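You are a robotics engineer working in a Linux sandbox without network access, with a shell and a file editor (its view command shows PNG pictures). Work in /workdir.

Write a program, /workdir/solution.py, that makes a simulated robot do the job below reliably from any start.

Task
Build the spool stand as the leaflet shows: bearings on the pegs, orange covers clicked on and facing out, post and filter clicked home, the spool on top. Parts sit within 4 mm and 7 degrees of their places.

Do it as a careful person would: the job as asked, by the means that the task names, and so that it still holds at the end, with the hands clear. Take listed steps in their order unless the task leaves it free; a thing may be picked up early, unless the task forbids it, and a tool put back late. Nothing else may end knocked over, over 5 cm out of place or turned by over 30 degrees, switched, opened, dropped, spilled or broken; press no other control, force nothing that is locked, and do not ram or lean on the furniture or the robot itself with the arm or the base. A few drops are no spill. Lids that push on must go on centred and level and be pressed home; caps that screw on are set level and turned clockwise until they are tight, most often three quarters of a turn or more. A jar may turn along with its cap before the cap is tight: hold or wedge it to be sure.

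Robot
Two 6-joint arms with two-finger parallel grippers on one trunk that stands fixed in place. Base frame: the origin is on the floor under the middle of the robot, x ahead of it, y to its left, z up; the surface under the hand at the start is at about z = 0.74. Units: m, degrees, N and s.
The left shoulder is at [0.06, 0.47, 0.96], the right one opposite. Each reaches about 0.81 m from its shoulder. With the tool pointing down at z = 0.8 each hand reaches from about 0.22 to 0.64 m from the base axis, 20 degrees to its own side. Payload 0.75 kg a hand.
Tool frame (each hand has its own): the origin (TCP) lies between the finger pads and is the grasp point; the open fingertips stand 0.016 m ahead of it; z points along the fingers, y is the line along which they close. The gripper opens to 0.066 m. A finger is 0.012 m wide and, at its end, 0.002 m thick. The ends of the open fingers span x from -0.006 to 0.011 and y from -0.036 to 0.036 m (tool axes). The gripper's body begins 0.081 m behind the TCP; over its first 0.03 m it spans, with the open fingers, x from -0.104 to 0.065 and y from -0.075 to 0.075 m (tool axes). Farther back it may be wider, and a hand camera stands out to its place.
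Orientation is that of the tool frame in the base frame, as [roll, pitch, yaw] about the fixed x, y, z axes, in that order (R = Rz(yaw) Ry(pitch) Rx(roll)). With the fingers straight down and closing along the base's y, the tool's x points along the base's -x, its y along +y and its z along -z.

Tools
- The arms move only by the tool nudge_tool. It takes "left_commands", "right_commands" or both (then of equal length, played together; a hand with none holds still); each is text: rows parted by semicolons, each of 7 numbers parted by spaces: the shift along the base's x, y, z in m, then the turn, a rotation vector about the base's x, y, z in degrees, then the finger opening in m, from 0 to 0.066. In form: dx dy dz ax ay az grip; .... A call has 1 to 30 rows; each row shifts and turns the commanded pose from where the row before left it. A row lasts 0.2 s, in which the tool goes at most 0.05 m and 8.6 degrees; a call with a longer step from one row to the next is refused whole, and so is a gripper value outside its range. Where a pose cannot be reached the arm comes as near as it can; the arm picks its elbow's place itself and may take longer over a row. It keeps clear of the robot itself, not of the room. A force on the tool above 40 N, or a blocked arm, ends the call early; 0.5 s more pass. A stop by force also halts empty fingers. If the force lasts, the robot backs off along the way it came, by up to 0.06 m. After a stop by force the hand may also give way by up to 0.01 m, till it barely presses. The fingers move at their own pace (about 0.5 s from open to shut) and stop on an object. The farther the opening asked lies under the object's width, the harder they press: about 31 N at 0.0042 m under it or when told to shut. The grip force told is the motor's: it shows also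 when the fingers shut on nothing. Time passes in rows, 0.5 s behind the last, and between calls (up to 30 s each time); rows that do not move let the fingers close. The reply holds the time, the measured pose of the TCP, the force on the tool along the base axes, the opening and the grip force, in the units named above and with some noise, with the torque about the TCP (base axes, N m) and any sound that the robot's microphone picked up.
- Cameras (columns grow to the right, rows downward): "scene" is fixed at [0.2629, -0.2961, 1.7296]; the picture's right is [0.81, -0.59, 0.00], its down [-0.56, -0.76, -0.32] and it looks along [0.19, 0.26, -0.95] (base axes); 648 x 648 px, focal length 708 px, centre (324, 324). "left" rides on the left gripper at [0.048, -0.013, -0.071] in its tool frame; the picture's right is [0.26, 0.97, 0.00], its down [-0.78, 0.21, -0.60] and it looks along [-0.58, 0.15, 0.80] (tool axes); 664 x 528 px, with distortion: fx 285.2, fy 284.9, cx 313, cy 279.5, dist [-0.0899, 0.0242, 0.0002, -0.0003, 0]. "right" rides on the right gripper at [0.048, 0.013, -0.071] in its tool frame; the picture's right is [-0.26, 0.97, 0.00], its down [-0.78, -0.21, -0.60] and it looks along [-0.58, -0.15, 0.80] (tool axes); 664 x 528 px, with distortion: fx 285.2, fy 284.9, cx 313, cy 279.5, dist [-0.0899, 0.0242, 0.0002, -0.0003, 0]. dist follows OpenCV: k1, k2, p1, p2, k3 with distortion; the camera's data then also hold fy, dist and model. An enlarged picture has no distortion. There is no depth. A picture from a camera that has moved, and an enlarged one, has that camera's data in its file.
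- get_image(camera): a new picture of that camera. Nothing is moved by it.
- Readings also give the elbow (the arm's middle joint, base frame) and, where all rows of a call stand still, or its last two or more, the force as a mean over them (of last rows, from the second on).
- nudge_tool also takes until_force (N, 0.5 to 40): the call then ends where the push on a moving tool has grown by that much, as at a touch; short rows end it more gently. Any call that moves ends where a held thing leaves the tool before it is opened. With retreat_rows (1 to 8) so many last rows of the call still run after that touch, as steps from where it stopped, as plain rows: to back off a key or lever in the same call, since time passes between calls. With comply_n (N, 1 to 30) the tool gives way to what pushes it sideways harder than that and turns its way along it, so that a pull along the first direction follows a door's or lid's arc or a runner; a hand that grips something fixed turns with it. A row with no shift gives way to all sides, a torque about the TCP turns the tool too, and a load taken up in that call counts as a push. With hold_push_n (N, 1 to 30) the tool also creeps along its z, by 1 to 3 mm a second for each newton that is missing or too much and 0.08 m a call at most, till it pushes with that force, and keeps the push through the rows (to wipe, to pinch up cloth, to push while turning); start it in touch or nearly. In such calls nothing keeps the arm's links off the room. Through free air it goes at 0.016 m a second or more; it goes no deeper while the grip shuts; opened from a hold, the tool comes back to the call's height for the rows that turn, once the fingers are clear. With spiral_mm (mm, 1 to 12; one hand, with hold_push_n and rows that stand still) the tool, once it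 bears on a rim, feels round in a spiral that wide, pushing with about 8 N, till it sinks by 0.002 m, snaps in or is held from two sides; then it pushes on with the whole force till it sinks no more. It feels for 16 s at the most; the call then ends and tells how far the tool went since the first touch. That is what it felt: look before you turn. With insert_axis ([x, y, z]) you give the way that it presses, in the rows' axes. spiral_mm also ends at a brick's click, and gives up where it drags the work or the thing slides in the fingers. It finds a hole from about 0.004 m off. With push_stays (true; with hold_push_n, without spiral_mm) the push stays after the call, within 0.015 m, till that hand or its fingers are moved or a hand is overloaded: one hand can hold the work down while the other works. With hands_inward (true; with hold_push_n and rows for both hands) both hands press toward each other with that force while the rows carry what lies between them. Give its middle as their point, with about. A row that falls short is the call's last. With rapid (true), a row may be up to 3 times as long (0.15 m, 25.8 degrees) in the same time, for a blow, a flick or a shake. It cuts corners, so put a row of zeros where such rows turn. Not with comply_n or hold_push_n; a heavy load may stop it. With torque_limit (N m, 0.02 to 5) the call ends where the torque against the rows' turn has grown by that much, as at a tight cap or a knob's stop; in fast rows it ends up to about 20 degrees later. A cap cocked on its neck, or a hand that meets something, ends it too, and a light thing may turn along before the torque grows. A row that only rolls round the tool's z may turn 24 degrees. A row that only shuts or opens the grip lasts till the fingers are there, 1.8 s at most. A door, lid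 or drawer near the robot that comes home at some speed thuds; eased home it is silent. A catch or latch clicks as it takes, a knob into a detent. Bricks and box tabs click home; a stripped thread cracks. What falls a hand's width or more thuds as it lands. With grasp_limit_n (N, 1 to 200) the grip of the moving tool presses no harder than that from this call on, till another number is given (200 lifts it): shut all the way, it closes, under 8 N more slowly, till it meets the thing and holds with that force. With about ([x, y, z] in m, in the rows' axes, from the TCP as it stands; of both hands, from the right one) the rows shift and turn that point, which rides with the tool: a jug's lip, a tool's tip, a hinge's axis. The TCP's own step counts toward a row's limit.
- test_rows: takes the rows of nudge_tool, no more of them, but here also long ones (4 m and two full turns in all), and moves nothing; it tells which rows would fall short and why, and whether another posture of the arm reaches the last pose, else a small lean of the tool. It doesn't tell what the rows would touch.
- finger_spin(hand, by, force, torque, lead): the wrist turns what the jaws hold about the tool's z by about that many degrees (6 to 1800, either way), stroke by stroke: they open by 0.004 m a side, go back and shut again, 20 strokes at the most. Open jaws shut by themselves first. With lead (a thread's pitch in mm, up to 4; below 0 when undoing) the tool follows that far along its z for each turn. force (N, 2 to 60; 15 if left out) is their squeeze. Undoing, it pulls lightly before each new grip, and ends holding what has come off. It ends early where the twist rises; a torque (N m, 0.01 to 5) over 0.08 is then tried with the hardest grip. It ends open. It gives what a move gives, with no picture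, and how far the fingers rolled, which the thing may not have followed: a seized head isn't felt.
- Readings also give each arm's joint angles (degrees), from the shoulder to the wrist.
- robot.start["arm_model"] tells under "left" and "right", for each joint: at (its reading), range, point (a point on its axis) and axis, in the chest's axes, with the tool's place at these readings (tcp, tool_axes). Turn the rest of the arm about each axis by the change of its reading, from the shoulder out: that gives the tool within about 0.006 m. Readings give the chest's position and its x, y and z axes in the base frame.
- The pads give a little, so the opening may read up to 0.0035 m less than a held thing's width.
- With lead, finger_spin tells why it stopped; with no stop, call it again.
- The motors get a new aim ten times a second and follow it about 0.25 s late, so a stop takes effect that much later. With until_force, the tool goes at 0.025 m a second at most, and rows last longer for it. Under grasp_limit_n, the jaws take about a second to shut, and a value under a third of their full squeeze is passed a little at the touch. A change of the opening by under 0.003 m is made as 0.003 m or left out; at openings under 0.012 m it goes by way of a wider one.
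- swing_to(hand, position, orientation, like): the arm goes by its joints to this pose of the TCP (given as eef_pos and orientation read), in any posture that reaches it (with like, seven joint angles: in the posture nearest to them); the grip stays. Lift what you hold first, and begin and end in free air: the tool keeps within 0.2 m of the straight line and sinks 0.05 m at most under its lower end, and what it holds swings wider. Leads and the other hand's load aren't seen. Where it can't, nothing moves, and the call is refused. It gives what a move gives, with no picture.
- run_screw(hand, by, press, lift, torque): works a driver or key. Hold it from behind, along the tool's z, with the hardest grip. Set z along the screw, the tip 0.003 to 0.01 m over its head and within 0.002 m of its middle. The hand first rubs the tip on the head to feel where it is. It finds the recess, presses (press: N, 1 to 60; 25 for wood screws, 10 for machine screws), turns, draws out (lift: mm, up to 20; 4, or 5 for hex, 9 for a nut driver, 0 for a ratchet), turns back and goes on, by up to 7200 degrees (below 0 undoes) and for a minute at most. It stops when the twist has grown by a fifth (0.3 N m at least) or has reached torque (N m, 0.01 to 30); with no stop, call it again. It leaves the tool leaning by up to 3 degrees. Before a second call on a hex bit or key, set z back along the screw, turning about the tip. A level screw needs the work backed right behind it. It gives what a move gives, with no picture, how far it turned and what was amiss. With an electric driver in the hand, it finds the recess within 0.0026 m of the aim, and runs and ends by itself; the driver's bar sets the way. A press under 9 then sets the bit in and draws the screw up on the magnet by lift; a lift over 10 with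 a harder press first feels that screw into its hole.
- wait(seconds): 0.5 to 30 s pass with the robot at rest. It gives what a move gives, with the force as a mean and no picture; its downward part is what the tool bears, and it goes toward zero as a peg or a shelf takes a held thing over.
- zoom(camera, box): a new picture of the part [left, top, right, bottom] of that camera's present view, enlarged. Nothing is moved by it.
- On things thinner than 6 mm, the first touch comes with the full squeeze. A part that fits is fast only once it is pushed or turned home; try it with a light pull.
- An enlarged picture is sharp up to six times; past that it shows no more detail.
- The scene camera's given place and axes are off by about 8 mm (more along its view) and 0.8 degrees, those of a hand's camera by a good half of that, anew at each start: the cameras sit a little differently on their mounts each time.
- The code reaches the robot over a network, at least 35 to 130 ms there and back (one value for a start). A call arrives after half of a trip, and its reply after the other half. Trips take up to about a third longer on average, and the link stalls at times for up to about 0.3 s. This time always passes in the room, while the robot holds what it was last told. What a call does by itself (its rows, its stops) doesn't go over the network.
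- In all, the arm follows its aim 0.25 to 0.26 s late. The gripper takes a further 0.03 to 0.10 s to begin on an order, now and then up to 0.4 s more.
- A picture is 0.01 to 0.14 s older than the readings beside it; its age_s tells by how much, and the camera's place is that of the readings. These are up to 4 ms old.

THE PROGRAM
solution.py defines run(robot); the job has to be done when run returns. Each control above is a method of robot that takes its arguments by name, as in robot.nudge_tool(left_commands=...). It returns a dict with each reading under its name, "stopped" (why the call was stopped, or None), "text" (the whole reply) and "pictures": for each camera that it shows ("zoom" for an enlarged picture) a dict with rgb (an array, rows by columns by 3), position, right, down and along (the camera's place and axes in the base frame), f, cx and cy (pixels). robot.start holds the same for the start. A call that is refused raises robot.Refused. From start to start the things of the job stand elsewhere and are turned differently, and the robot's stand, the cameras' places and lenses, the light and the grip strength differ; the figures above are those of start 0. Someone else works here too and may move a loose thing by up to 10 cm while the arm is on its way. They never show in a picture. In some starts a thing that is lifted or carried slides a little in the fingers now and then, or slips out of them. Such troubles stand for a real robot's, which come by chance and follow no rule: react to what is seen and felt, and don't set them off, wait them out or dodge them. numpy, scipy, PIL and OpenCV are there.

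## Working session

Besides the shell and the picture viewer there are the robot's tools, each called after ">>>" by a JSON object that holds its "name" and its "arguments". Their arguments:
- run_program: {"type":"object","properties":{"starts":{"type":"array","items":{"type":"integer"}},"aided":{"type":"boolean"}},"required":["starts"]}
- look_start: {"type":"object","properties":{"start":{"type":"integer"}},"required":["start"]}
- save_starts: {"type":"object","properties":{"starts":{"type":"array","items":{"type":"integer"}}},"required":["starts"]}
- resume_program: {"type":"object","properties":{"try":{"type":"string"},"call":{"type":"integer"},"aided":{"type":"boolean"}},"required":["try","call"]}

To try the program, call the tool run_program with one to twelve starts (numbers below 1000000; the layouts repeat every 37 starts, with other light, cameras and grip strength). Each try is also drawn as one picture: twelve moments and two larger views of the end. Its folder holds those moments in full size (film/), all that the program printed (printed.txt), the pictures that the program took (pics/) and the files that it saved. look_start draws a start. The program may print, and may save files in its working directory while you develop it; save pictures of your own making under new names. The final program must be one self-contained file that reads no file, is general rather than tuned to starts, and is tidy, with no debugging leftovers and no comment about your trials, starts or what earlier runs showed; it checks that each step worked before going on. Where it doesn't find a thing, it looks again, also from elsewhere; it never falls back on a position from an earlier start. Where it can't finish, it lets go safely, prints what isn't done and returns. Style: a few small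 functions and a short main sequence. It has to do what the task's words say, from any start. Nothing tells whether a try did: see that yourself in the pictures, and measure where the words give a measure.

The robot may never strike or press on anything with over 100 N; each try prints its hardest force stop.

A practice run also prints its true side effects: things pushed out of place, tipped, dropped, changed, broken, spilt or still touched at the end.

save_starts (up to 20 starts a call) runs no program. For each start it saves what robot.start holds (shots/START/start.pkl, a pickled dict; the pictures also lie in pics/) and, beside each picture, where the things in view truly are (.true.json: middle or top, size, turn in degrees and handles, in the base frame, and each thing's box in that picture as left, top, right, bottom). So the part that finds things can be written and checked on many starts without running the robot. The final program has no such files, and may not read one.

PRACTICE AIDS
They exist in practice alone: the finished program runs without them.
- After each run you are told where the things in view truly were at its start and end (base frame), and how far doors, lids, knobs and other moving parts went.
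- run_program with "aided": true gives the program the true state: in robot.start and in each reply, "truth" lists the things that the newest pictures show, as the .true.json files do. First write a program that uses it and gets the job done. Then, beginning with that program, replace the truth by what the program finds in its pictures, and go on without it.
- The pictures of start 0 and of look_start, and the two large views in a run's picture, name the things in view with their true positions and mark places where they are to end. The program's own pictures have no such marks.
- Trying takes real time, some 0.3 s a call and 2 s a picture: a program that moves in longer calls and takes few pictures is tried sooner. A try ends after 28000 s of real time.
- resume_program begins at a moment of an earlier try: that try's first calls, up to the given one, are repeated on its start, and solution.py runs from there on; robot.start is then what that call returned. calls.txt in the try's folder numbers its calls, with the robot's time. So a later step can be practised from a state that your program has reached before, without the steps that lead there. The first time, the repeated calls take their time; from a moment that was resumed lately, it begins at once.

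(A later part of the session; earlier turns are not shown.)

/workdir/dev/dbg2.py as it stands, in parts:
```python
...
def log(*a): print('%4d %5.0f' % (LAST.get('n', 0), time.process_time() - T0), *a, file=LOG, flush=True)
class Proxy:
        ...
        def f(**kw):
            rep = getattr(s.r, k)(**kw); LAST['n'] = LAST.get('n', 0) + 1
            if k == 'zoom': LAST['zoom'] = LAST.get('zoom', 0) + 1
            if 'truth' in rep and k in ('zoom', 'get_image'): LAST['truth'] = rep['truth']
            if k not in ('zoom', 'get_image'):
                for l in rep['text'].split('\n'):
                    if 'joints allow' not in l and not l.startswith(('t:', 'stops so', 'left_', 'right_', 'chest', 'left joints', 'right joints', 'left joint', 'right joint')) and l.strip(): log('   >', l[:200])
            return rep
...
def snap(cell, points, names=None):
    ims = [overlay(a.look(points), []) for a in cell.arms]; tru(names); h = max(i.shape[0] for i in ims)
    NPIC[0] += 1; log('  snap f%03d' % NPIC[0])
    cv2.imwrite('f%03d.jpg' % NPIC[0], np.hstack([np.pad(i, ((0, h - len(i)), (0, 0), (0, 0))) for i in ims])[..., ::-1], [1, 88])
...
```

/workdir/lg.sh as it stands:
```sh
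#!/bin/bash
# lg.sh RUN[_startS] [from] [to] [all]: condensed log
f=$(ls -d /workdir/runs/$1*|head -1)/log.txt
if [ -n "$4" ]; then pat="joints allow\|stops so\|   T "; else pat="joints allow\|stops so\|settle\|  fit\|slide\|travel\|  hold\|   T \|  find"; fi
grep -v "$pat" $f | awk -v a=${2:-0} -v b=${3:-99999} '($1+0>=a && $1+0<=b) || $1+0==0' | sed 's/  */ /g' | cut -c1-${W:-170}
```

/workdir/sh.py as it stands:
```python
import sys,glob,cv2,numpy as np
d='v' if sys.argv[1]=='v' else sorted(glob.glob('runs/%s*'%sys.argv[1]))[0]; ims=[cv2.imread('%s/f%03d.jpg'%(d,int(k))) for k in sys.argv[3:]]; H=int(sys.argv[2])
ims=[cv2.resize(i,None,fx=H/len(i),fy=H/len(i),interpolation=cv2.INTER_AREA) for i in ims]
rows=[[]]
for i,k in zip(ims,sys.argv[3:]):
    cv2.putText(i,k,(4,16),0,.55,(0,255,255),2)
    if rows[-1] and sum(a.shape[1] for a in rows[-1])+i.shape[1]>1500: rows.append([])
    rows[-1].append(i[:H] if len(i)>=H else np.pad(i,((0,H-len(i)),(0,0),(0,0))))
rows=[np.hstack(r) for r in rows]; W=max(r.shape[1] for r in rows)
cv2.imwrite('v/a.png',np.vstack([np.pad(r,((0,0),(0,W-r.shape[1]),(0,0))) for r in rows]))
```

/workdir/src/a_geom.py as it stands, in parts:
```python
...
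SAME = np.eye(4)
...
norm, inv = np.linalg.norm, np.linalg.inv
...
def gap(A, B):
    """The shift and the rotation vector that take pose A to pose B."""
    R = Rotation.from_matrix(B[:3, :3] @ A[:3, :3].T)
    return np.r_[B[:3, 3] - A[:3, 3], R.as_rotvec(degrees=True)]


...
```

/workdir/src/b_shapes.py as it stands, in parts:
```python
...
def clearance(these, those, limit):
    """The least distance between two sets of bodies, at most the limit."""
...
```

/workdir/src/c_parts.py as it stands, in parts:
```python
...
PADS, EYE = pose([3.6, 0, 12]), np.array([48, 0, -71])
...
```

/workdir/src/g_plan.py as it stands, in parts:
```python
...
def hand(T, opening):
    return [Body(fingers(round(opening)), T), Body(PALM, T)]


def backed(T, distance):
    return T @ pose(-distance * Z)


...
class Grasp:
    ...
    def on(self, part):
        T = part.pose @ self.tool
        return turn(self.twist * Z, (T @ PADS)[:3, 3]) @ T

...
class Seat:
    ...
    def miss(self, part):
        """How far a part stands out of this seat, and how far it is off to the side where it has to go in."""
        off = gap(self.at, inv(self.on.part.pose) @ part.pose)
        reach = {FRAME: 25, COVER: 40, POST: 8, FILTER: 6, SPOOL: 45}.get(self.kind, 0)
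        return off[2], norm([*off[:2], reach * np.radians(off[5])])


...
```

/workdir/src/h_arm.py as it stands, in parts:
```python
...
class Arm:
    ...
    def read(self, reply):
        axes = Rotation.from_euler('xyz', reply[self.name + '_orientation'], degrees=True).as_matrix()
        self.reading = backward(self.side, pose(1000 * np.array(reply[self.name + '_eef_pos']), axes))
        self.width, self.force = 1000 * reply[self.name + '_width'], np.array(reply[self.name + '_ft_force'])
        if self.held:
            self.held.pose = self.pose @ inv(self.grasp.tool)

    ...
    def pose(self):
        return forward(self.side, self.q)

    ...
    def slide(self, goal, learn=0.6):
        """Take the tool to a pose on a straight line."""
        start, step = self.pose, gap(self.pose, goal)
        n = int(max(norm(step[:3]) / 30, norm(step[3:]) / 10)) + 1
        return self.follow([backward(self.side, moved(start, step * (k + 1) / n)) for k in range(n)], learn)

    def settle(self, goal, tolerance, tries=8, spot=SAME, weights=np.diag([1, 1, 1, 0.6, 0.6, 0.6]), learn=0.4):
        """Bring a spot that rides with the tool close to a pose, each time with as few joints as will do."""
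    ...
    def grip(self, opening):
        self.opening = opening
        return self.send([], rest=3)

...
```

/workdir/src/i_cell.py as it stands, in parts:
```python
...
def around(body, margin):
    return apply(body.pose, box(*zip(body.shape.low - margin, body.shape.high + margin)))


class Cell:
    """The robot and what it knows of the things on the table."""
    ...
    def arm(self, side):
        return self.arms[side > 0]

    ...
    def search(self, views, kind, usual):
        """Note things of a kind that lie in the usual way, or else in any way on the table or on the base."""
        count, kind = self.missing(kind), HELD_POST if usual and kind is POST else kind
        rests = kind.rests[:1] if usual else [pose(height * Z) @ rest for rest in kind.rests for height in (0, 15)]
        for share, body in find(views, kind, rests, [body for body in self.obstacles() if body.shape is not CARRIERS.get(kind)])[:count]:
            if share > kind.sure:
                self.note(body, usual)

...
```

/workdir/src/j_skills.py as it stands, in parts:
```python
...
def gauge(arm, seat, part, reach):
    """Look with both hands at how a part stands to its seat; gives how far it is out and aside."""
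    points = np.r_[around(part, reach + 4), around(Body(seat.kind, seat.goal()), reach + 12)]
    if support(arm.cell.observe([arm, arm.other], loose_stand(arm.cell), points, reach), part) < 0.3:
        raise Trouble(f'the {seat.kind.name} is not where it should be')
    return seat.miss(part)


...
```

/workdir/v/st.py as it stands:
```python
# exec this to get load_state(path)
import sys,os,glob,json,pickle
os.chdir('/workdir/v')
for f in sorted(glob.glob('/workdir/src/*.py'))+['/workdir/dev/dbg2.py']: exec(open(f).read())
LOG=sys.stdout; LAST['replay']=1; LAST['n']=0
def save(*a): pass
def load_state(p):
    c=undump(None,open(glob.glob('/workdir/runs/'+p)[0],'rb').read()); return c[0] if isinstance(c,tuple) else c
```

View /workdir/v/a.png

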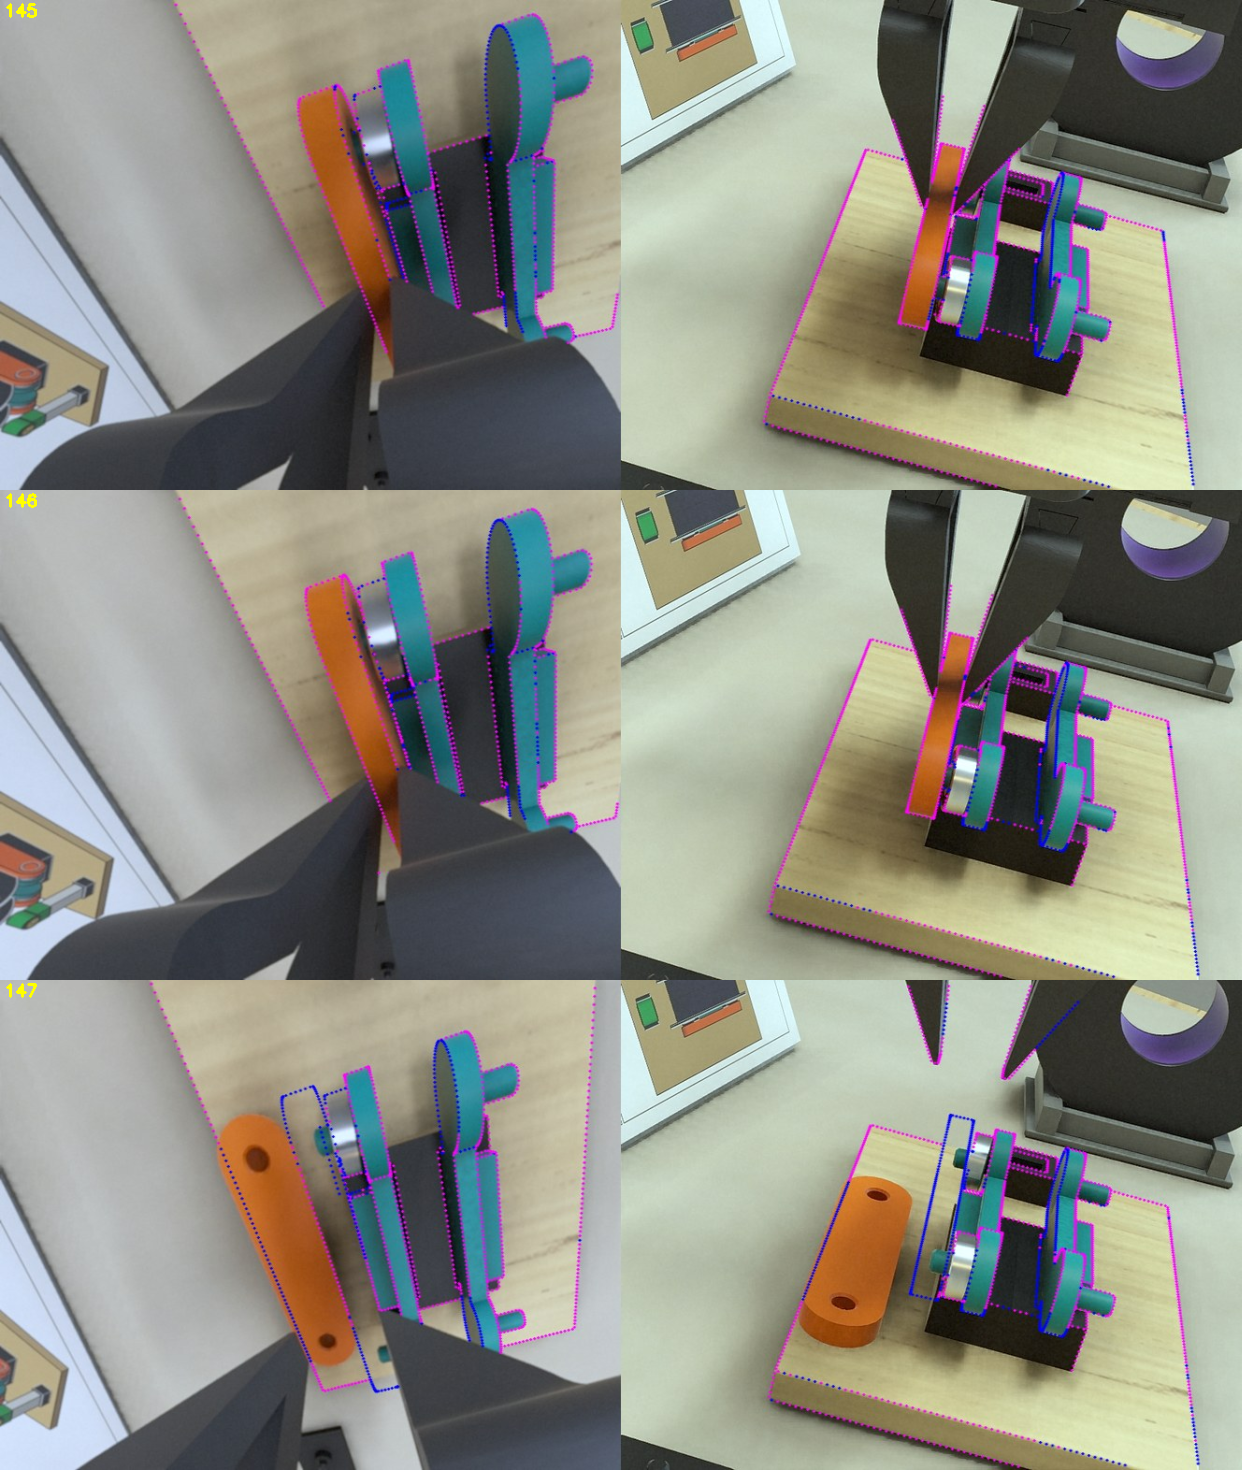

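```bash
cd /workdir && cat > v/ins.py <<'E'
import sys,glob,re,numpy as np
for d in sorted(sum([glob.glob('/workdir/runs/%s*'%r) for r in sys.argv[2:]],[])):
    s=[]; last=''
    for l in open(d+'/log.txt'):
        if 'MISS' in l:
            v=np.array(l.split('[')[1].split(']')[0].split(),float); s.append('%.1f(%.1f/%.0f/%s)'%(v[2],np.hypot(*v[:2]),np.hypot(*v[3:5]),l.split()[-1]))
        elif 'TROUBLE' in l: s.append('T')
        elif ' grip ' in l and s:
            if s[-1][-1]==')' and 'slide' in last and float(l.split()[4])>0 : s.append('['+' '.join(last.split('miss')[1].replace('[',' ').split()[:3])+']')
            s.append('g%.0f'%float(l.split()[5]))
        elif 'DONE' in l:
            if l.split()[4]==sys.argv[1]:
                s=' '.join(s); print(d[-7:],l.split()[3],len(re.findall(r'\(',s)),'T' if 'T' in s else '',s[-145:])
            s=[]
        last=l
E
python3 v/ins.py cover 029 035
```

```text
_start0 4 13  (0.6/1/92) 4.1(1.2/4/90) 3.3(0.4/2/89) 3.5(0.2/2/89) 3.0(0.2/1/88) 2.7(0.3/1/88) 2.5(0.0/1/88) 2.5(0.1/1/88) [0. 0. 0.] g22 2.2(0.2/0/93) g23 g37
_start0 7 8  12.4(1.4/0/93) 8.5(1.0/1/92) 7.1(2.1/1/92) 6.1(0.8/1/92) 3.8(0.5/2/92) 1.4(0.3/0/92) 1.3(0.5/0/92) [-0. -0.1 0.2] g22 2.6(0.3/0/92) g23 g37
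start13 4 15  /1/91) 4.9(0.6/1/92) 3.3(0.6/0/92) 3.3(0.4/0/92) 3.3(0.4/0/92) 3.1(0.5/2/90) 1.4(0.3/0/90) 1.4(0.2/0/90) [0.1 0.1 -0.2] g22 1.9(0.4/1/92) g23 g37
start13 7 9  (1.8/1/92) 8.2(0.8/0/92) 7.1(0.9/1/91) 6.9(0.8/1/92) 4.4(0.7/1/91) 3.6(1.1/3/90) 2.0(0.4/1/90) 1.7(0.4/0/90) [0. 0. 0.] g22 1.9(0.0/0/92) g23 g37
_start2 4 8  12.3(0.6/1/93) 8.5(0.8/0/93) 6.6(0.4/0/93) 4.8(0.6/1/93) 3.6(0.5/0/93) 2.6(0.1/1/93) 2.4(0.1/1/93) [0. 0. -0.1] g22 3.1(0.4/1/93) g24 g38
_start2 7 7  10.7(0.4/0/93) 8.3(0.5/0/92) 4.7(0.2/0/92) 3.3(0.6/0/92) 1.5(0.2/0/92) 1.1(0.2/1/92) [-0. 0. -0.] g22 1.3(0.2/1/93) g24 g38
_start5 4 7  10.5(1.7/1/92) 8.1(1.6/0/92) 5.2(1.0/1/92) 3.4(0.5/3/89) 1.7(0.3/1/90) 1.6(0.2/1/89) [0. -0. 0.1] g22 1.5(0.2/1/93) g23 g37
_start9 4 7  11.4(1.7/2/92) 7.8(0.5/0/92) 6.0(0.3/1/92) 3.5(0.2/1/92) 2.4(0.4/2/92) 2.2(0.4/1/92) [0.1 0.1 -0.] g22 2.1(0.2/0/92) g23 g37
_start9 7 10  (0.9/0/92) 8.3(2.1/1/92) 7.1(1.0/0/92) 5.9(0.7/0/93) 4.8(0.7/1/92) 3.9(1.3/2/91) 1.5(0.2/1/92) 1.4(0.4/1/92) [0. 0. 0.] g22 1.7(0.1/1/94) g23 g37
_start1 4 12  .4/2/91) 3.6(0.7/3/89) 3.4(0.6/3/87) 4.8(1.9/2/90) 4.3(0.5/1/90) 3.4(0.4/1/89) 2.1(0.2/1/89) 1.4(0.2/0/90) [-0. 0.1 0.] g22 2.6(0.2/1/93) g24 g37
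_start1 7 10  0/92) 5.5(1.8/3/90) 6.0(2.4/2/92) 4.0(0.6/1/92) 1.4(0.4/0/91) 2.1(0.2/2/91) 2.6(0.2/4/92) 1.4(0.9/1/94) [0.1 -0.1 -0.2] g22 2.4(0.2/1/92) g24 g37
start10 4 7  13.4(4.5/0/90) 7.5(1.2/0/90) 4.9(0.4/0/91) 3.3(0.4/1/90) 1.7(0.5/0/91) 1.4(0.2/0/91) [0. 0. 0.] g22 2.1(0.3/0/92) g23 g37
start10 7 7 T 66 g66 g27 g8 g40 10.8(3.6/0/93) 7.6(0.3/0/93) 5.6(0.6/1/93) 3.7(0.5/2/92) 1.3(0.1/0/92) 1.2(0.3/1/91) [-0.4 -0.1 -0.4] g22 1.5(0.6/1/92) g24 g38
_start2 4 9  0/93) 7.8(0.7/0/93) 6.1(1.0/1/94) 3.6(0.4/2/92) 4.0(1.0/2/91) 2.8(0.2/1/90) 1.8(0.3/0/91) 1.8(0.3/0/91) [-0.2 0.2 -0.1] g22 2.2(0.1/1/93) g24 g38
_start2 7 13  1/91) 3.1(0.4/2/90) 2.9(0.2/1/89) 4.0(1.2/3/92) 2.8(0.5/1/91) 1.2(0.4/1/91) 1.4(0.2/0/90) 1.4(0.3/1/90) [-0.3 -0.2 0.2] g22 2.3(0.1/0/93) g24 g38
_start3 4 7  12.7(0.6/2/93) 9.2(0.3/0/93) 7.3(0.7/0/93) 4.6(1.1/0/93) 2.1(0.2/0/93) 1.7(0.2/0/93) [0. 0. 0.] g22 1.7(0.2/0/93) g23 g37
_start4 4 9  .6/0/92) 8.7(0.8/0/92) 7.2(0.1/1/92) 5.1(0.6/1/92) 3.3(0.7/2/91) 3.4(1.2/2/90) 1.9(0.2/1/90) 1.6(0.0/0/90) [0. -0.1 0.] g22 2.5(0.3/0/93) g23 g37
_start4 7 8  11.3(0.9/1/92) 7.1(0.9/0/92) 5.2(0.8/1/92) 4.0(1.2/0/92) 3.8(1.5/4/89) 1.6(0.0/0/90) 1.3(0.1/0/90) [0.8 0.1 0.] g22 2.0(0.4/0/93) g23 g37
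_start6 4 14 T 0 g8 g21 11.3(2.0/1/92) 7.0(0.3/0/92) 5.5(0.3/1/92) 4.6(0.1/1/92) 3.9(1.2/2/91) 1.4(0.5/0/92) 1.4(0.3/1/91) [0. 0. 0.1] g22 2.5(0.2/0/93) g23 g37
_start8 4 12  0/4/89) 5.0(1.0/2/91) 6.1(4.1/1/92) 7.9(1.0/1/92) 5.3(0.2/0/92) 2.7(0.3/0/92) 1.4(0.3/0/92) 1.4(0.3/0/92) [0.1 0.1 -0.] g22 2.6(0.3/0/93) g23 g37
_start8 7 7  11.4(1.5/1/92) 7.3(0.4/0/92) 5.2(0.5/1/92) 3.3(0.4/2/91) 2.5(0.3/2/90) 1.7(0.2/0/90) [-0.1 0. 0.5] g22 1.8(0.1/0/93) g23 g37
```

```bash
cd /workdir && cat mk.sh; ls runs/035_start6/state_in*; cat > dev/e20.py <<'E'
def experiment(robot):
    cell = Cell(robot); seat = cell.seats[3]; arm = next(a for a in cell.arms if a.held); part = arm.held
    pts = around(part, 25)
    arm.slide(arm.pose, 0); snap(cell, pts)
    arm.held = None; before = arm.pose
    arm.grip(30); log('moved', gap(before, arm.pose)); snap(cell, pts)
    for d in (6, 10, 30):
        before = arm.pose; arm.slide(backed(arm.pose, d)); log('moved', gap(SAME, inv(before) @ arm.pose)); snap(cell, pts)
E
./mk.sh e20.py runs/035_start6/state_in3_365.pkl
```

```text
#!/bin/bash
# mk.sh experiment.py [state.pkl]
cd /workdir; cat src/*.py dev/dbg2.py dev/$1 > solution.py
if [ -n "$2" ]; then python3 - "$2" >> solution.py <<'EOP'
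import sys,base64
print('\nSTATE=%r\nSTATE_N=%s'%(base64.b64encode(open(sys.argv[1],'rb').read()).decode(),sys.argv[1][:-4].split('_')[-1]))
EOP
else echo -e "\nSTATE=None" >> solution.py; fi
python3 -c "import ast;ast.parse(open('solution.py').read())"
runs/035_start6/state_in0_88.pkl
runs/035_start6/state_in1_166.pkl
runs/035_start6/state_in2_226.pkl
runs/035_start6/state_in3_365.pkl
runs/035_start6/state_in3_476.pkl
runs/035_start6/state_in3_639.pkl
runs/035_start6/state_in4_738.pkl
runs/035_start6/state_in4_873.pkl
runs/035_start6/state_in5_937.pkl
```

>>> {"name": "resume_program", "arguments": {"try": "035_start6", "call": 365, "aided": true}}

```text
start 6: the program ran to its end; ended at 622 s after 15 calls; force stops 0; side effects: none; picture: runs/036_start6/film.png
truly, at the start (base frame, m): stand base middle [0.507, -0.273, 0.756], turned 17.0 degrees; roller frame middle [0.421, -0.062, 0.75], turned -85.0 degrees; ball bearing middle [0.52, 0.055, 0.755], turned -76.0 degrees; ball bearing middle [0.532, 0.005, 0.755], turned -76.0 degrees; roller frame middle [0.3, 0.152, 0.75], turned -144.0 degrees; ball bearing middle [0.544, -0.046, 0.755], turned -76.0 degrees; ball bearing middle [0.557, -0.096, 0.755], turned -76.0 degrees; small spool middle [0.513, -0.479, 0.817], turned 19.0 degrees; frame cover middle [0.299, -0.204, 0.744], turned 55.0 degrees; frame cover middle [0.341, -0.047, 0.744], turned 81.0 degrees; guide post middle [0.373, -0.45, 0.78], turned -80.0 degrees; dust filter middle [0.286, -0.326, 0.751], turned -61.0 degrees; post holder middle [0.373, -0.45, 0.749], turned -80.0 degrees; spool chock middle [0.513, -0.479, 0.75], turned -71.0 degrees; bearing rack middle [0.538, -0.02, 0.748], turned -76.0 degrees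; red tape gun middle [0.414, 0.399, 0.769], turned 10.0 degrees
truly, at the end (base frame, m): stand base middle [0.509, -0.273, 0.756], turned 17.0 degrees; roller frame middle [0.483, -0.257, 0.779], turned -73.0 degrees; ball bearing middle [0.536, -0.283, 0.789], turned -77.0 degrees; ball bearing middle [0.531, 0.004, 0.755], turned -76.0 degrees; roller frame middle [0.522, -0.245, 0.779], turned 107.0 degrees; ball bearing middle [0.543, -0.047, 0.755], turned -76.0 degrees; ball bearing middle [0.538, -0.199, 0.758], turned 100.0 degrees; small spool middle [0.513, -0.479, 0.817], turned 19.0 degrees; frame cover middle [0.299, -0.204, 0.744], turned 55.0 degrees; frame cover middle [0.341, -0.047, 0.744], turned 81.0 degrees; guide post middle [0.373, -0.45, 0.78], turned -80.0 degrees; dust filter middle [0.286, -0.326, 0.751], turned -61.0 degrees; bearing rack middle [0.537, -0.022, 0.748], turned -77.0 degrees; leaflet middle [0.773, -0.212, 0.873], turned -89.0 degrees; spool chock middle [0.513, -0.479, 0.75], turned -71.0 degrees; post holder middle [0.373, -0.45, 0.749], turned -80.0 degrees
truly, parts that move: brown carton right bottom flap turns from 90 (shut) to 0 (open) degrees: -0 at the start, -0 to -0 on the way, -0 at the end; brown carton right wall turns from 90 (shut) to 0 (open) degrees: 2 at the start, 2 to 2 on the way, 2 at the end
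```

```bash
cd /workdir; ./lg.sh 036 0 9999 all; python3 sh.py 036 290 1 2 3 4 5
```

```text
 366 1 slide right [ 528.6 -197.1 802.2] miss [ 0.3 -0.2 0.1 0. -0.1 0.1] F [ 9.7 6.3 -0.4]
 368 1 snap f001
 369 1 grip right 30 30.7 F [ 5. 3.1 -2.5]
 369 1 moved [-0.7 0.5 -0.4 0.2 0.2 -0.2]
 371 1 snap f002
 372 1 slide right [ 526. -195.8 807.4] miss [-1.4 0.4 0.4 -0.2 0.4 0. ] F [13.3 10. -6.9]
 372 1 moved [ 1. 0.6 -6.9 -0. 0.4 -0.2]
 374 1 snap f003
 375 1 slide right [ 521.1 -193.6 817. ] miss [-0.3 1. -1.4 0. -0.1 0.2] F [11.4 8.7 -5.5]
 375 1 moved [ 0.3 1.4 -9. -0. -0.2 -0.1]
 377 1 snap f004
 378 1 slide right [ 510.3 -187.4 843.2] miss [-1.7 0.4 -1.7 -0. 0.1 0.4] F [ 9.8 8. -5.2]
 378 1 moved [ 1.8 1.4 -29.1 -0.2 0. -0.4]
 380 1 snap f005
```

View /workdir/v/a.png

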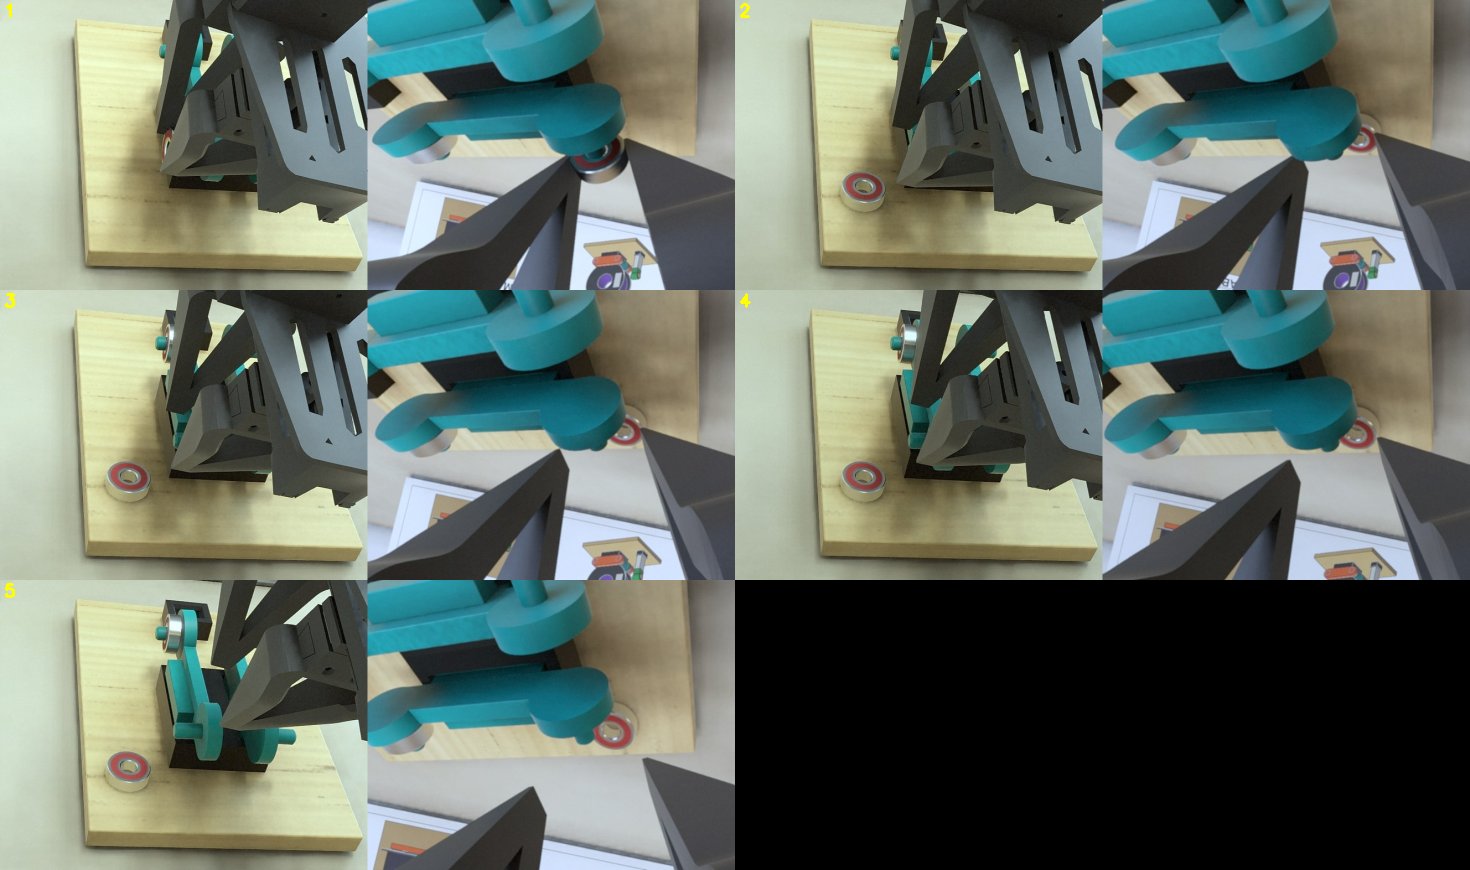

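```bash
cd /workdir && export OMP_NUM_THREADS=1 OPENBLAS_NUM_THREADS=1 && cat > v/t11.py <<'E'
exec(open('/workdir/v/st.py').read())
import re
for f in sorted(glob.glob('/workdir/runs/035*/state_in[2356]_*.pkl')):
    c=load_state(f.split('runs/')[1]); k=int(re.search(r'state_in(\d)',f)[1]); seat=c.seats[k]; arm=next(a for a in c.arms if a.held)
    fr=seat.on.part; T=inv(fr.pose)@arm.pose
    print(f.split('runs/')[1][4:], 'clear %.1f %.1f'%(clearance(hand(arm.pose,22),[fr],9),clearance(hand(arm.pose,30),[fr],9)), 'out %.1f'%seat.miss(arm.held)[0], 'z',T[:3,2].round(2),'pads',(inv(arm.held.pose)@arm.pose@PADS)[:3,3]*[1,1,1], gap(seat.at, inv(fr.pose)@arm.held.pose))
E
python3 v/t11.py
```

```text
start1/state_in2_254.pkl clear 6.4 6.8 out 12.1 z [ 0.2 -0.8 -0.6] pads [-0.3  1.   3.4] [-0.4 -0.  12.1  2.7  1.  -2.6]
start1/state_in3_361.pkl clear 5.3 5.8 out 12.1 z [-0.2 -0.9 -0.3] pads [0.1 0.4 2.8] [ 0.2 -0.5 12.1  6.4 -0.6 -0.2]
start1/state_in5_565.pkl clear 4.3 4.2 out 12.0 z [ 0.2 -1.   0.1] pads [-0.   0.4  1.6] [-0.3 -0.9 12.   5.2  0.2 -0.5]
start1/state_in6_652.pkl clear 4.1 4.0 out 11.9 z [-0.  -1.   0.2] pads [0.1 0.2 3. ] [-0.3 -0.4 11.9  3.9 -0.9 -0.8]
start10/state_in2_269.pkl clear 4.5 4.5 out 11.7 z [ 0.3 -0.9  0.2] pads [-0.1  0.7  1.8] [ 0.2 -0.7 11.7  4.8  1.7  2.3]
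start10/state_in3_377.pkl clear 5.3 5.2 out 12.0 z [-0.  -1.   0.2] pads [0.2 2.9 3.3] [ 0.1 -0.9 12.   6.6  1.  -0.3]
start10/state_in5_564.pkl clear 4.9 4.8 out 11.7 z [ 0.2 -0.9 -0.3] pads [ 0.1 -0.6  4.3] [ 0.2 -0.2 11.7  3.5  2.  -2.3]
start10/state_in6_701.pkl clear 6.7 9.0 out 12.3 z [-0.3 -0.5 -0.8] pads [0.6 1.1 2.4] [ 0.3 -0.1 12.3  4.3 -0.4 -0.4]
start2/state_in2_246.pkl clear 3.3 3.3 out 12.1 z [-0.  -1.   0.2] pads [0.1 0.6 1.7] [ 0.  -0.4 12.1 -0.2 -0.2 -0.1]
start2/state_in3_342.pkl clear 5.5 5.5 out 12.1 z [-0.2 -1.  -0.1] pads [ 0.5  1.6 -1. ] [ 0.3 -0.3 12.1  4.4 -0.7  1.5]
start2/state_in5_538.pkl clear 5.8 5.9 out 12.2 z [ 0.2 -0.9 -0.3] pads [-0.3  0.9  2.7] [ 0.1 -0.2 12.2  3.9  1.2 -0.2]
start2/state_in6_686.pkl clear 3.8 3.9 out 12.2 z [ 0.  -1.   0.2] pads [0.1 1.4 1.9] [ 0.3 -0.6 12.2 -0.1  0.6  0.6]
start3/state_in2_320.pkl clear 5.7 6.2 out 12.2 z [ 0.2 -0.9 -0.3] pads [-0.3  1.   3. ] [-0.6 -0.4 12.2  2.2 -0.4 -0. ]
start3/state_in3_429.pkl clear 5.8 6.1 out 12.0 z [-0.3 -0.9 -0.2] pads [0.2 0.9 2.8] [ 0.2  0.  12.   0.1 -0.4 -0.4]
start3/state_in5_624.pkl clear 5.8 6.4 out 11.9 z [ 0.3 -0.9 -0.3] pads [-0.3  0.9  1.5] [-0.1  0.  11.9  1.6  0.   1. ]
start3/state_in6_719.pkl clear 4.6 4.3 out 12.0 z [-0.2 -0.9  0.2] pads [0.5 1.5 1.2] [-0.2 -0.6 12.   3.2 -1.   0.9]
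start4/state_in2_234.pkl clear 5.7 6.2 out 11.9 z [ 0.2 -0.9 -0.3] pads [-0.3  1.   2.1] [ 0.1  0.  11.9  1.4  0.7  0.1]
start4/state_in3_333.pkl clear 5.5 5.5 out 12.1 z [-0.3 -1.  -0. ] pads [-0.   0.3  3.2] [ 0.  -0.2 12.1  2.4 -0.6 -1.6]
start4/state_in5_502.pkl clear 4.9 5.4 out 11.9 z [ 0.2 -0.9 -0.3] pads [-0.3  0.9  1.5] [ 0.2 -0.2 11.9  2.   0.7 -2.3]
start4/state_in6_594.pkl clear 4.1 4.1 out 11.8 z [-0.  -1.   0.2] pads [0.1 0.8 2.9] [ 0.3  0.2 11.8  1.4 -0.4 -0. ]
start6/state_in2_226.pkl clear 4.4 4.6 out 12.1 z [ 0.2 -0.9  0.2] pads [-0.2  0.8  1.4] [ 0.4 -0.3 12.1  2.   0.8 -0.9]
start6/state_in3_365.pkl clear 5.0 5.2 out 11.3 z [-0.3 -0.9  0.2] pads [0.1 0.7 2.8] [ 0.3 -0.3 11.3  3.4 -0.1 -1.5]
start6/state_in3_476.pkl clear 5.1 5.3 out 11.9 z [-0.3 -0.9  0.2] pads [0.4 1.2 2.4] [ 0.2 -0.5 11.9  3.  -1.3 -0.5]
start6/state_in3_639.pkl clear 5.0 5.4 out 11.4 z [-0.3 -0.9  0.2] pads [-0.4 -1.6  3.4] [-0.1 -0.5 11.4  5.5 -1.  -1.7]
start6/state_in5_937.pkl clear 6.1 7.3 out 12.2 z [ 0.3 -0.5 -0.8] pads [ 1.2 -2.1  1.3] [-0.  -0.1 12.2  4.4  1.6  0.2]
start8/state_in2_231.pkl clear 5.2 5.2 out 11.7 z [ 0.3 -0.9  0.1] pads [-0.1  0.5  3. ] [ 0.2 -0.7 11.7  5.8  1.4  0.9]
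start8/state_in3_346.pkl clear 4.5 4.9 out 11.9 z [-0.3 -0.9  0.1] pads [0.3 0.8 2. ] [ 0.1 -0.8 11.9  5.2 -1.3 -0.6]
start8/state_in5_568.pkl clear 5.7 5.7 out 12.1 z [ 0.2 -0.9 -0.3] pads [-0.4  1.2  2.7] [-0.2 -0.4 12.1  3.   0.9 -1. ]
start8/state_in6_685.pkl clear 5.6 6.0 out 12.0 z [-0.2 -0.9 -0.3] pads [0.2 1.1 2.6] [ 0.1 -0.1 12.   3.4 -0.4  0.4]
```

```bash
cd /workdir && cat > dev/e20.py <<'E'
def experiment(robot):
    cell = Cell(robot); seat = cell.seats[3]; arm = next(a for a in cell.arms if a.held); part = arm.held
    pts = around(part, 25)
    for up, push in STEPS:
        out = seat.miss(part)[0]; before = arm.pose
        goal = pose(up * Z) @ seat.goal(out - push)
        way = seat.on.part.pose[:3, 2]; weights = np.diag([1, 1, 1, .4, .4, .4]); weights[:3, :3] -= 0.5 * np.outer(way, way)
        arm.settle(goal, 0.6, 2, inv(arm.grasp.tool), weights, 0.1); log('moved', gap(before, arm.pose))
        gauge(arm, seat, part, 3)
    arm.held = None; before = arm.pose
    arm.grip(30); log('moved', gap(before, arm.pose)); snap(cell, pts)
    arm.slide(backed(arm.pose, 45)); seat.part = part
    gauge(arm, seat, part, 4)
STEPS = [(1.0, 1.5)]
E
./mk.sh e20.py runs/035_start6/state_in3_365.pkl
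```

```text
(no output)
```

>>> {"name": "resume_program", "arguments": {"try": "035_start6", "call": 365, "aided": true}}

```text
start 6: the program ran to its end; ended at 622 s after 10 calls; force stops 0; side effects: none; picture: runs/037_start6/film.png
truly, at the start (base frame, m): stand base middle [0.507, -0.273, 0.756], turned 17.0 degrees; roller frame middle [0.421, -0.062, 0.75], turned -85.0 degrees; ball bearing middle [0.52, 0.055, 0.755], turned -76.0 degrees; ball bearing middle [0.532, 0.005, 0.755], turned -76.0 degrees; roller frame middle [0.3, 0.152, 0.75], turned -144.0 degrees; ball bearing middle [0.544, -0.046, 0.755], turned -76.0 degrees; ball bearing middle [0.557, -0.096, 0.755], turned -76.0 degrees; small spool middle [0.513, -0.479, 0.817], turned 19.0 degrees; frame cover middle [0.299, -0.204, 0.744], turned 55.0 degrees; frame cover middle [0.341, -0.047, 0.744], turned 81.0 degrees; guide post middle [0.373, -0.45, 0.78], turned -80.0 degrees; dust filter middle [0.286, -0.326, 0.751], turned -61.0 degrees; post holder middle [0.373, -0.45, 0.749], turned -80.0 degrees; spool chock middle [0.513, -0.479, 0.75], turned -71.0 degrees; bearing rack middle [0.538, -0.02, 0.748], turned -76.0 degrees; red tape gun middle [0.414, 0.399, 0.769], turned 10.0 degrees
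truly, at the end (base frame, m): stand base middle [0.509, -0.273, 0.756], turned 17.0 degrees; roller frame middle [0.483, -0.257, 0.779], turned -73.0 degrees; ball bearing middle [0.536, -0.283, 0.789], turned -77.0 degrees; ball bearing middle [0.531, 0.004, 0.755], turned -76.0 degrees; roller frame middle [0.522, -0.245, 0.779], turned 107.0 degrees; ball bearing middle [0.543, -0.047, 0.755], turned -76.0 degrees; ball bearing middle [0.523, -0.203, 0.788], turned 108.0 degrees; small spool middle [0.513, -0.479, 0.817], turned 19.0 degrees; frame cover middle [0.299, -0.204, 0.744], turned 55.0 degrees; frame cover middle [0.341, -0.047, 0.744], turned 81.0 degrees; guide post middle [0.373, -0.45, 0.78], turned -80.0 degrees; dust filter middle [0.286, -0.326, 0.751], turned -61.0 degrees; bearing rack middle [0.537, -0.022, 0.748], turned -77.0 degrees; leaflet middle [0.773, -0.212, 0.873], turned -89.0 degrees; spool chock middle [0.513, -0.479, 0.75], turned -71.0 degrees; post holder middle [0.373, -0.45, 0.749], turned -80.0 degrees
```

```bash
cd /workdir; ./lg.sh 037 0 9999 all
```

```text
 367 0 settle right False miss [ 1.3 0.3 -0.1 -2.7 2.4 -0.9] F [ 5.9 5.7 -0.1]
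 367 0 moved [-0.1 -0.4 1.2 -0.3 -0.4 -0.7]
 369 1 fit f001 bas 0.88 fra 0.71 fra 0.87 bea 0.12 bea 0.77 fin 0.66 fra[ 0. 0.2 -1.7 -3.4 0.1 0.3]
 369 1 MISS [ 0.3 -0.3 11.4 3.7 -0.2 -2.3] tilt 90 87
 370 1 grip right 30 30.7 F [ 3. 1.3 -2.5]
 370 1 moved [-0. 0. 0. 0.2 -0.2 -0.5]
 372 1 snap f002
 373 1 slide right [ 512. -189.3 844.7] miss [-1.5 1. -2. -0.2 0.2 -0. ] F [12.2 8. -5.8]
 375 3 fit f003 bas 0.87 fra 0.73 fra 0.73 bea 0.38 bea 0.80 fin 0.89 bas[-1.6 -2.5 -0. 0. -0. -0.2] fra[ 0.1 0.3 1.2 2.5 -0.1 0.1] bea[-0.2 -0.3 0.6 -1.5 0.1 0.2] R[ 0.8
 375 3 MISS [ 0.1 -0.6 12.1 2.2 -0.1 -2.2] tilt 95 92
```

```bash
cd /workdir && sed -i 's/^STEPS = .*/STEPS = []/' dev/e20.py && ./mk.sh e20.py runs/035_start6/state_in3_365.pkl
```

```text
(no output)
```

>>> {"name": "resume_program", "arguments": {"try": "035_start6", "call": 365, "aided": true}}

```text
start 6: the program ran to its end; ended at 618 s after 6 calls; force stops 0; side effects: none; picture: runs/038_start6/film.png
truly, at the start (base frame, m): stand base middle [0.507, -0.273, 0.756], turned 17.0 degrees; roller frame middle [0.421, -0.062, 0.75], turned -85.0 degrees; ball bearing middle [0.52, 0.055, 0.755], turned -76.0 degrees; ball bearing middle [0.532, 0.005, 0.755], turned -76.0 degrees; roller frame middle [0.3, 0.152, 0.75], turned -144.0 degrees; ball bearing middle [0.544, -0.046, 0.755], turned -76.0 degrees; ball bearing middle [0.557, -0.096, 0.755], turned -76.0 degrees; small spool middle [0.513, -0.479, 0.817], turned 19.0 degrees; frame cover middle [0.299, -0.204, 0.744], turned 55.0 degrees; frame cover middle [0.341, -0.047, 0.744], turned 81.0 degrees; guide post middle [0.373, -0.45, 0.78], turned -80.0 degrees; dust filter middle [0.286, -0.326, 0.751], turned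 -61.0 degrees; post holder middle [0.373, -0.45, 0.749], turned -80.0 degrees; spool chock middle [0.513, -0.479, 0.75], turned -71.0 degrees; bearing rack middle [0.538, -0.02, 0.748], turned -76.0 degrees; red tape gun middle [0.414, 0.399, 0.769], turned 10.0 degrees
truly, at the end (base frame, m): stand base middle [0.509, -0.273, 0.756], turned 17.0 degrees; roller frame middle [0.483, -0.257, 0.779], turned -73.0 degrees; ball bearing middle [0.536, -0.283, 0.789], turned -77.0 degrees; ball bearing middle [0.531, 0.004, 0.755], turned -76.0 degrees; roller frame middle [0.522, -0.245, 0.779], turned 107.0 degrees; ball bearing middle [0.543, -0.047, 0.755], turned -76.0 degrees; ball bearing middle [0.523, -0.203, 0.787], turned 108.0 degrees; small spool middle [0.513, -0.479, 0.817], turned 19.0 degrees; frame cover middle [0.299, -0.204, 0.744], turned 55.0 degrees; frame cover middle [0.341, -0.047, 0.744], turned 81.0 degrees; guide post middle [0.373, -0.45, 0.78], turned -80.0 degrees; dust filter middle [0.286, -0.326, 0.751], turned -61.0 degrees; bearing rack middle [0.537, -0.022, 0.748], turned -77.0 degrees; leaflet middle [0.773, -0.212, 0.873], turned -89.0 degrees; spool chock middle [0.513, -0.479, 0.75], turned -71.0 degrees; post holder middle [0.373, -0.45, 0.749], turned -80.0 degrees
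```

```bash
cd /workdir && sed -i 's/^STEPS = .*/STEPS = [(0, 2.5)]/' dev/e20.py && ./mk.sh e20.py runs/035_start6/state_in3_365.pkl
```

```text
(no output)
```

>>> {"name": "resume_program", "arguments": {"try": "035_start6", "call": 365, "aided": true}}

```text
start 6: the program ran to its end; ended at 622 s after 10 calls; force stops 0; side effects: none; picture: runs/039_start6/film.png
truly, at the start (base frame, m): stand base middle [0.507, -0.273, 0.756], turned 17.0 degrees; roller frame middle [0.421, -0.062, 0.75], turned -85.0 degrees; ball bearing middle [0.52, 0.055, 0.755], turned -76.0 degrees; ball bearing middle [0.532, 0.005, 0.755], turned -76.0 degrees; roller frame middle [0.3, 0.152, 0.75], turned -144.0 degrees; ball bearing middle [0.544, -0.046, 0.755], turned -76.0 degrees; ball bearing middle [0.557, -0.096, 0.755], turned -76.0 degrees; small spool middle [0.513, -0.479, 0.817], turned 19.0 degrees; frame cover middle [0.299, -0.204, 0.744], turned 55.0 degrees; frame cover middle [0.341, -0.047, 0.744], turned 81.0 degrees; guide post middle [0.373, -0.45, 0.78], turned -80.0 degrees; dust filter middle [0.286, -0.326, 0.751], turned -61.0 degrees; post holder middle [0.373, -0.45, 0.749], turned -80.0 degrees; spool chock middle [0.513, -0.479, 0.75], turned -71.0 degrees; bearing rack middle [0.538, -0.02, 0.748], turned -76.0 degrees; red tape gun middle [0.414, 0.399, 0.769], turned 10.0 degrees
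truly, at the end (base frame, m): stand base middle [0.509, -0.273, 0.756], turned 17.0 degrees; roller frame middle [0.483, -0.257, 0.779], turned -73.0 degrees; ball bearing middle [0.536, -0.283, 0.789], turned -77.0 degrees; ball bearing middle [0.531, 0.004, 0.755], turned -76.0 degrees; roller frame middle [0.522, -0.245, 0.779], turned 107.0 degrees; ball bearing middle [0.543, -0.047, 0.755], turned -76.0 degrees; ball bearing middle [0.523, -0.203, 0.787], turned 108.0 degrees; small spool middle [0.513, -0.479, 0.817], turned 19.0 degrees; frame cover middle [0.299, -0.204, 0.744], turned 55.0 degrees; frame cover middle [0.341, -0.047, 0.744], turned 81.0 degrees; guide post middle [0.373, -0.45, 0.78], turned -80.0 degrees; dust filter middle [0.286, -0.326, 0.751], turned -61.0 degrees; bearing rack middle [0.537, -0.022, 0.748], turned -77.0 degrees; leaflet middle [0.773, -0.212, 0.873], turned -89.0 degrees; spool chock middle [0.513, -0.479, 0.75], turned -71.0 degrees; post holder middle [0.373, -0.45, 0.749], turned -80.0 degrees
```

```bash
cd /workdir; ./lg.sh 038 0 9999 all; ./lg.sh 039 0 9999 all
```

```text
 366 0 grip right 30 30.7 F [ 8. 6. -2.8]
 366 0 moved [-0.7 0. -0.2 0.2 0.2 -0.3]
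 368 0 snap f001
 369 0 slide right [ 511.9 -189.2 843.3] miss [-0.9 0.6 -0.8 -0.1 0. 0.1] F [11.4 8.4 -5.6]
 371 1 fit f002 bas 0.88 fra 0.72 fra 0.70 bea 0.39 bea 0.79 fin 0.92 bas[-1.3 -3.1 -0. 0. -0. -0.1] fra[-0.1 0.4 1.2 2.5 -0.1 0. ] R[ 1. -2.5 0.6 -0. 0.4 0. ] L[ 0.7 -0.
 371 1 MISS [ 0.2 -0.7 12. 3.1 0.6 -0.9] tilt 96 93
 367 0 settle right False miss [ 2.1 0.9 -0. -2.2 2.8 -0.8] F [ 5.5 3.4 -0.3]
 367 0 moved [-0.2 -0.2 0.2 0.2 -0. -0.6]
 369 1 fit f001 bas 0.86 fra 0.69 fra 0.86 bea 0.18 bea 0.77 fin 0.70 fra[ 0.1 -0. -1.5 -3.1 0.3 -0.4]
 369 1 MISS [ 0.2 -0.5 11.4 3.9 -0.4 -1. ] tilt 91 87
 370 1 grip right 30 30.7 F [-0.2 -1.3 -2.3]
 370 1 moved [-1.2 -1.5 -0.4 -0.3 0.3 -0.4]
 372 1 snap f002
 373 1 slide right [ 511.4 -190.5 843.5] miss [-2.2 1. -2. -0.1 0.4 0.2] F [10. 6.4 -5.7]
 375 3 fit f003 bas 0.88 fra 0.71 fra 0.72 bea 0.40 bea 0.79 fin 0.89 bas[-1.4 -2.9 -0. 0. -0. -0.2] fra[-0.1 0.3 1.2 2.4 -0.1 0.1] R[ 0.9 -2.6 0.9 0.1 0.3 0.2] L[ 0.5 -0
 375 3 MISS [ 0.1 -0.8 12.1 3.3 -0. -0.6] tilt 96 92
```

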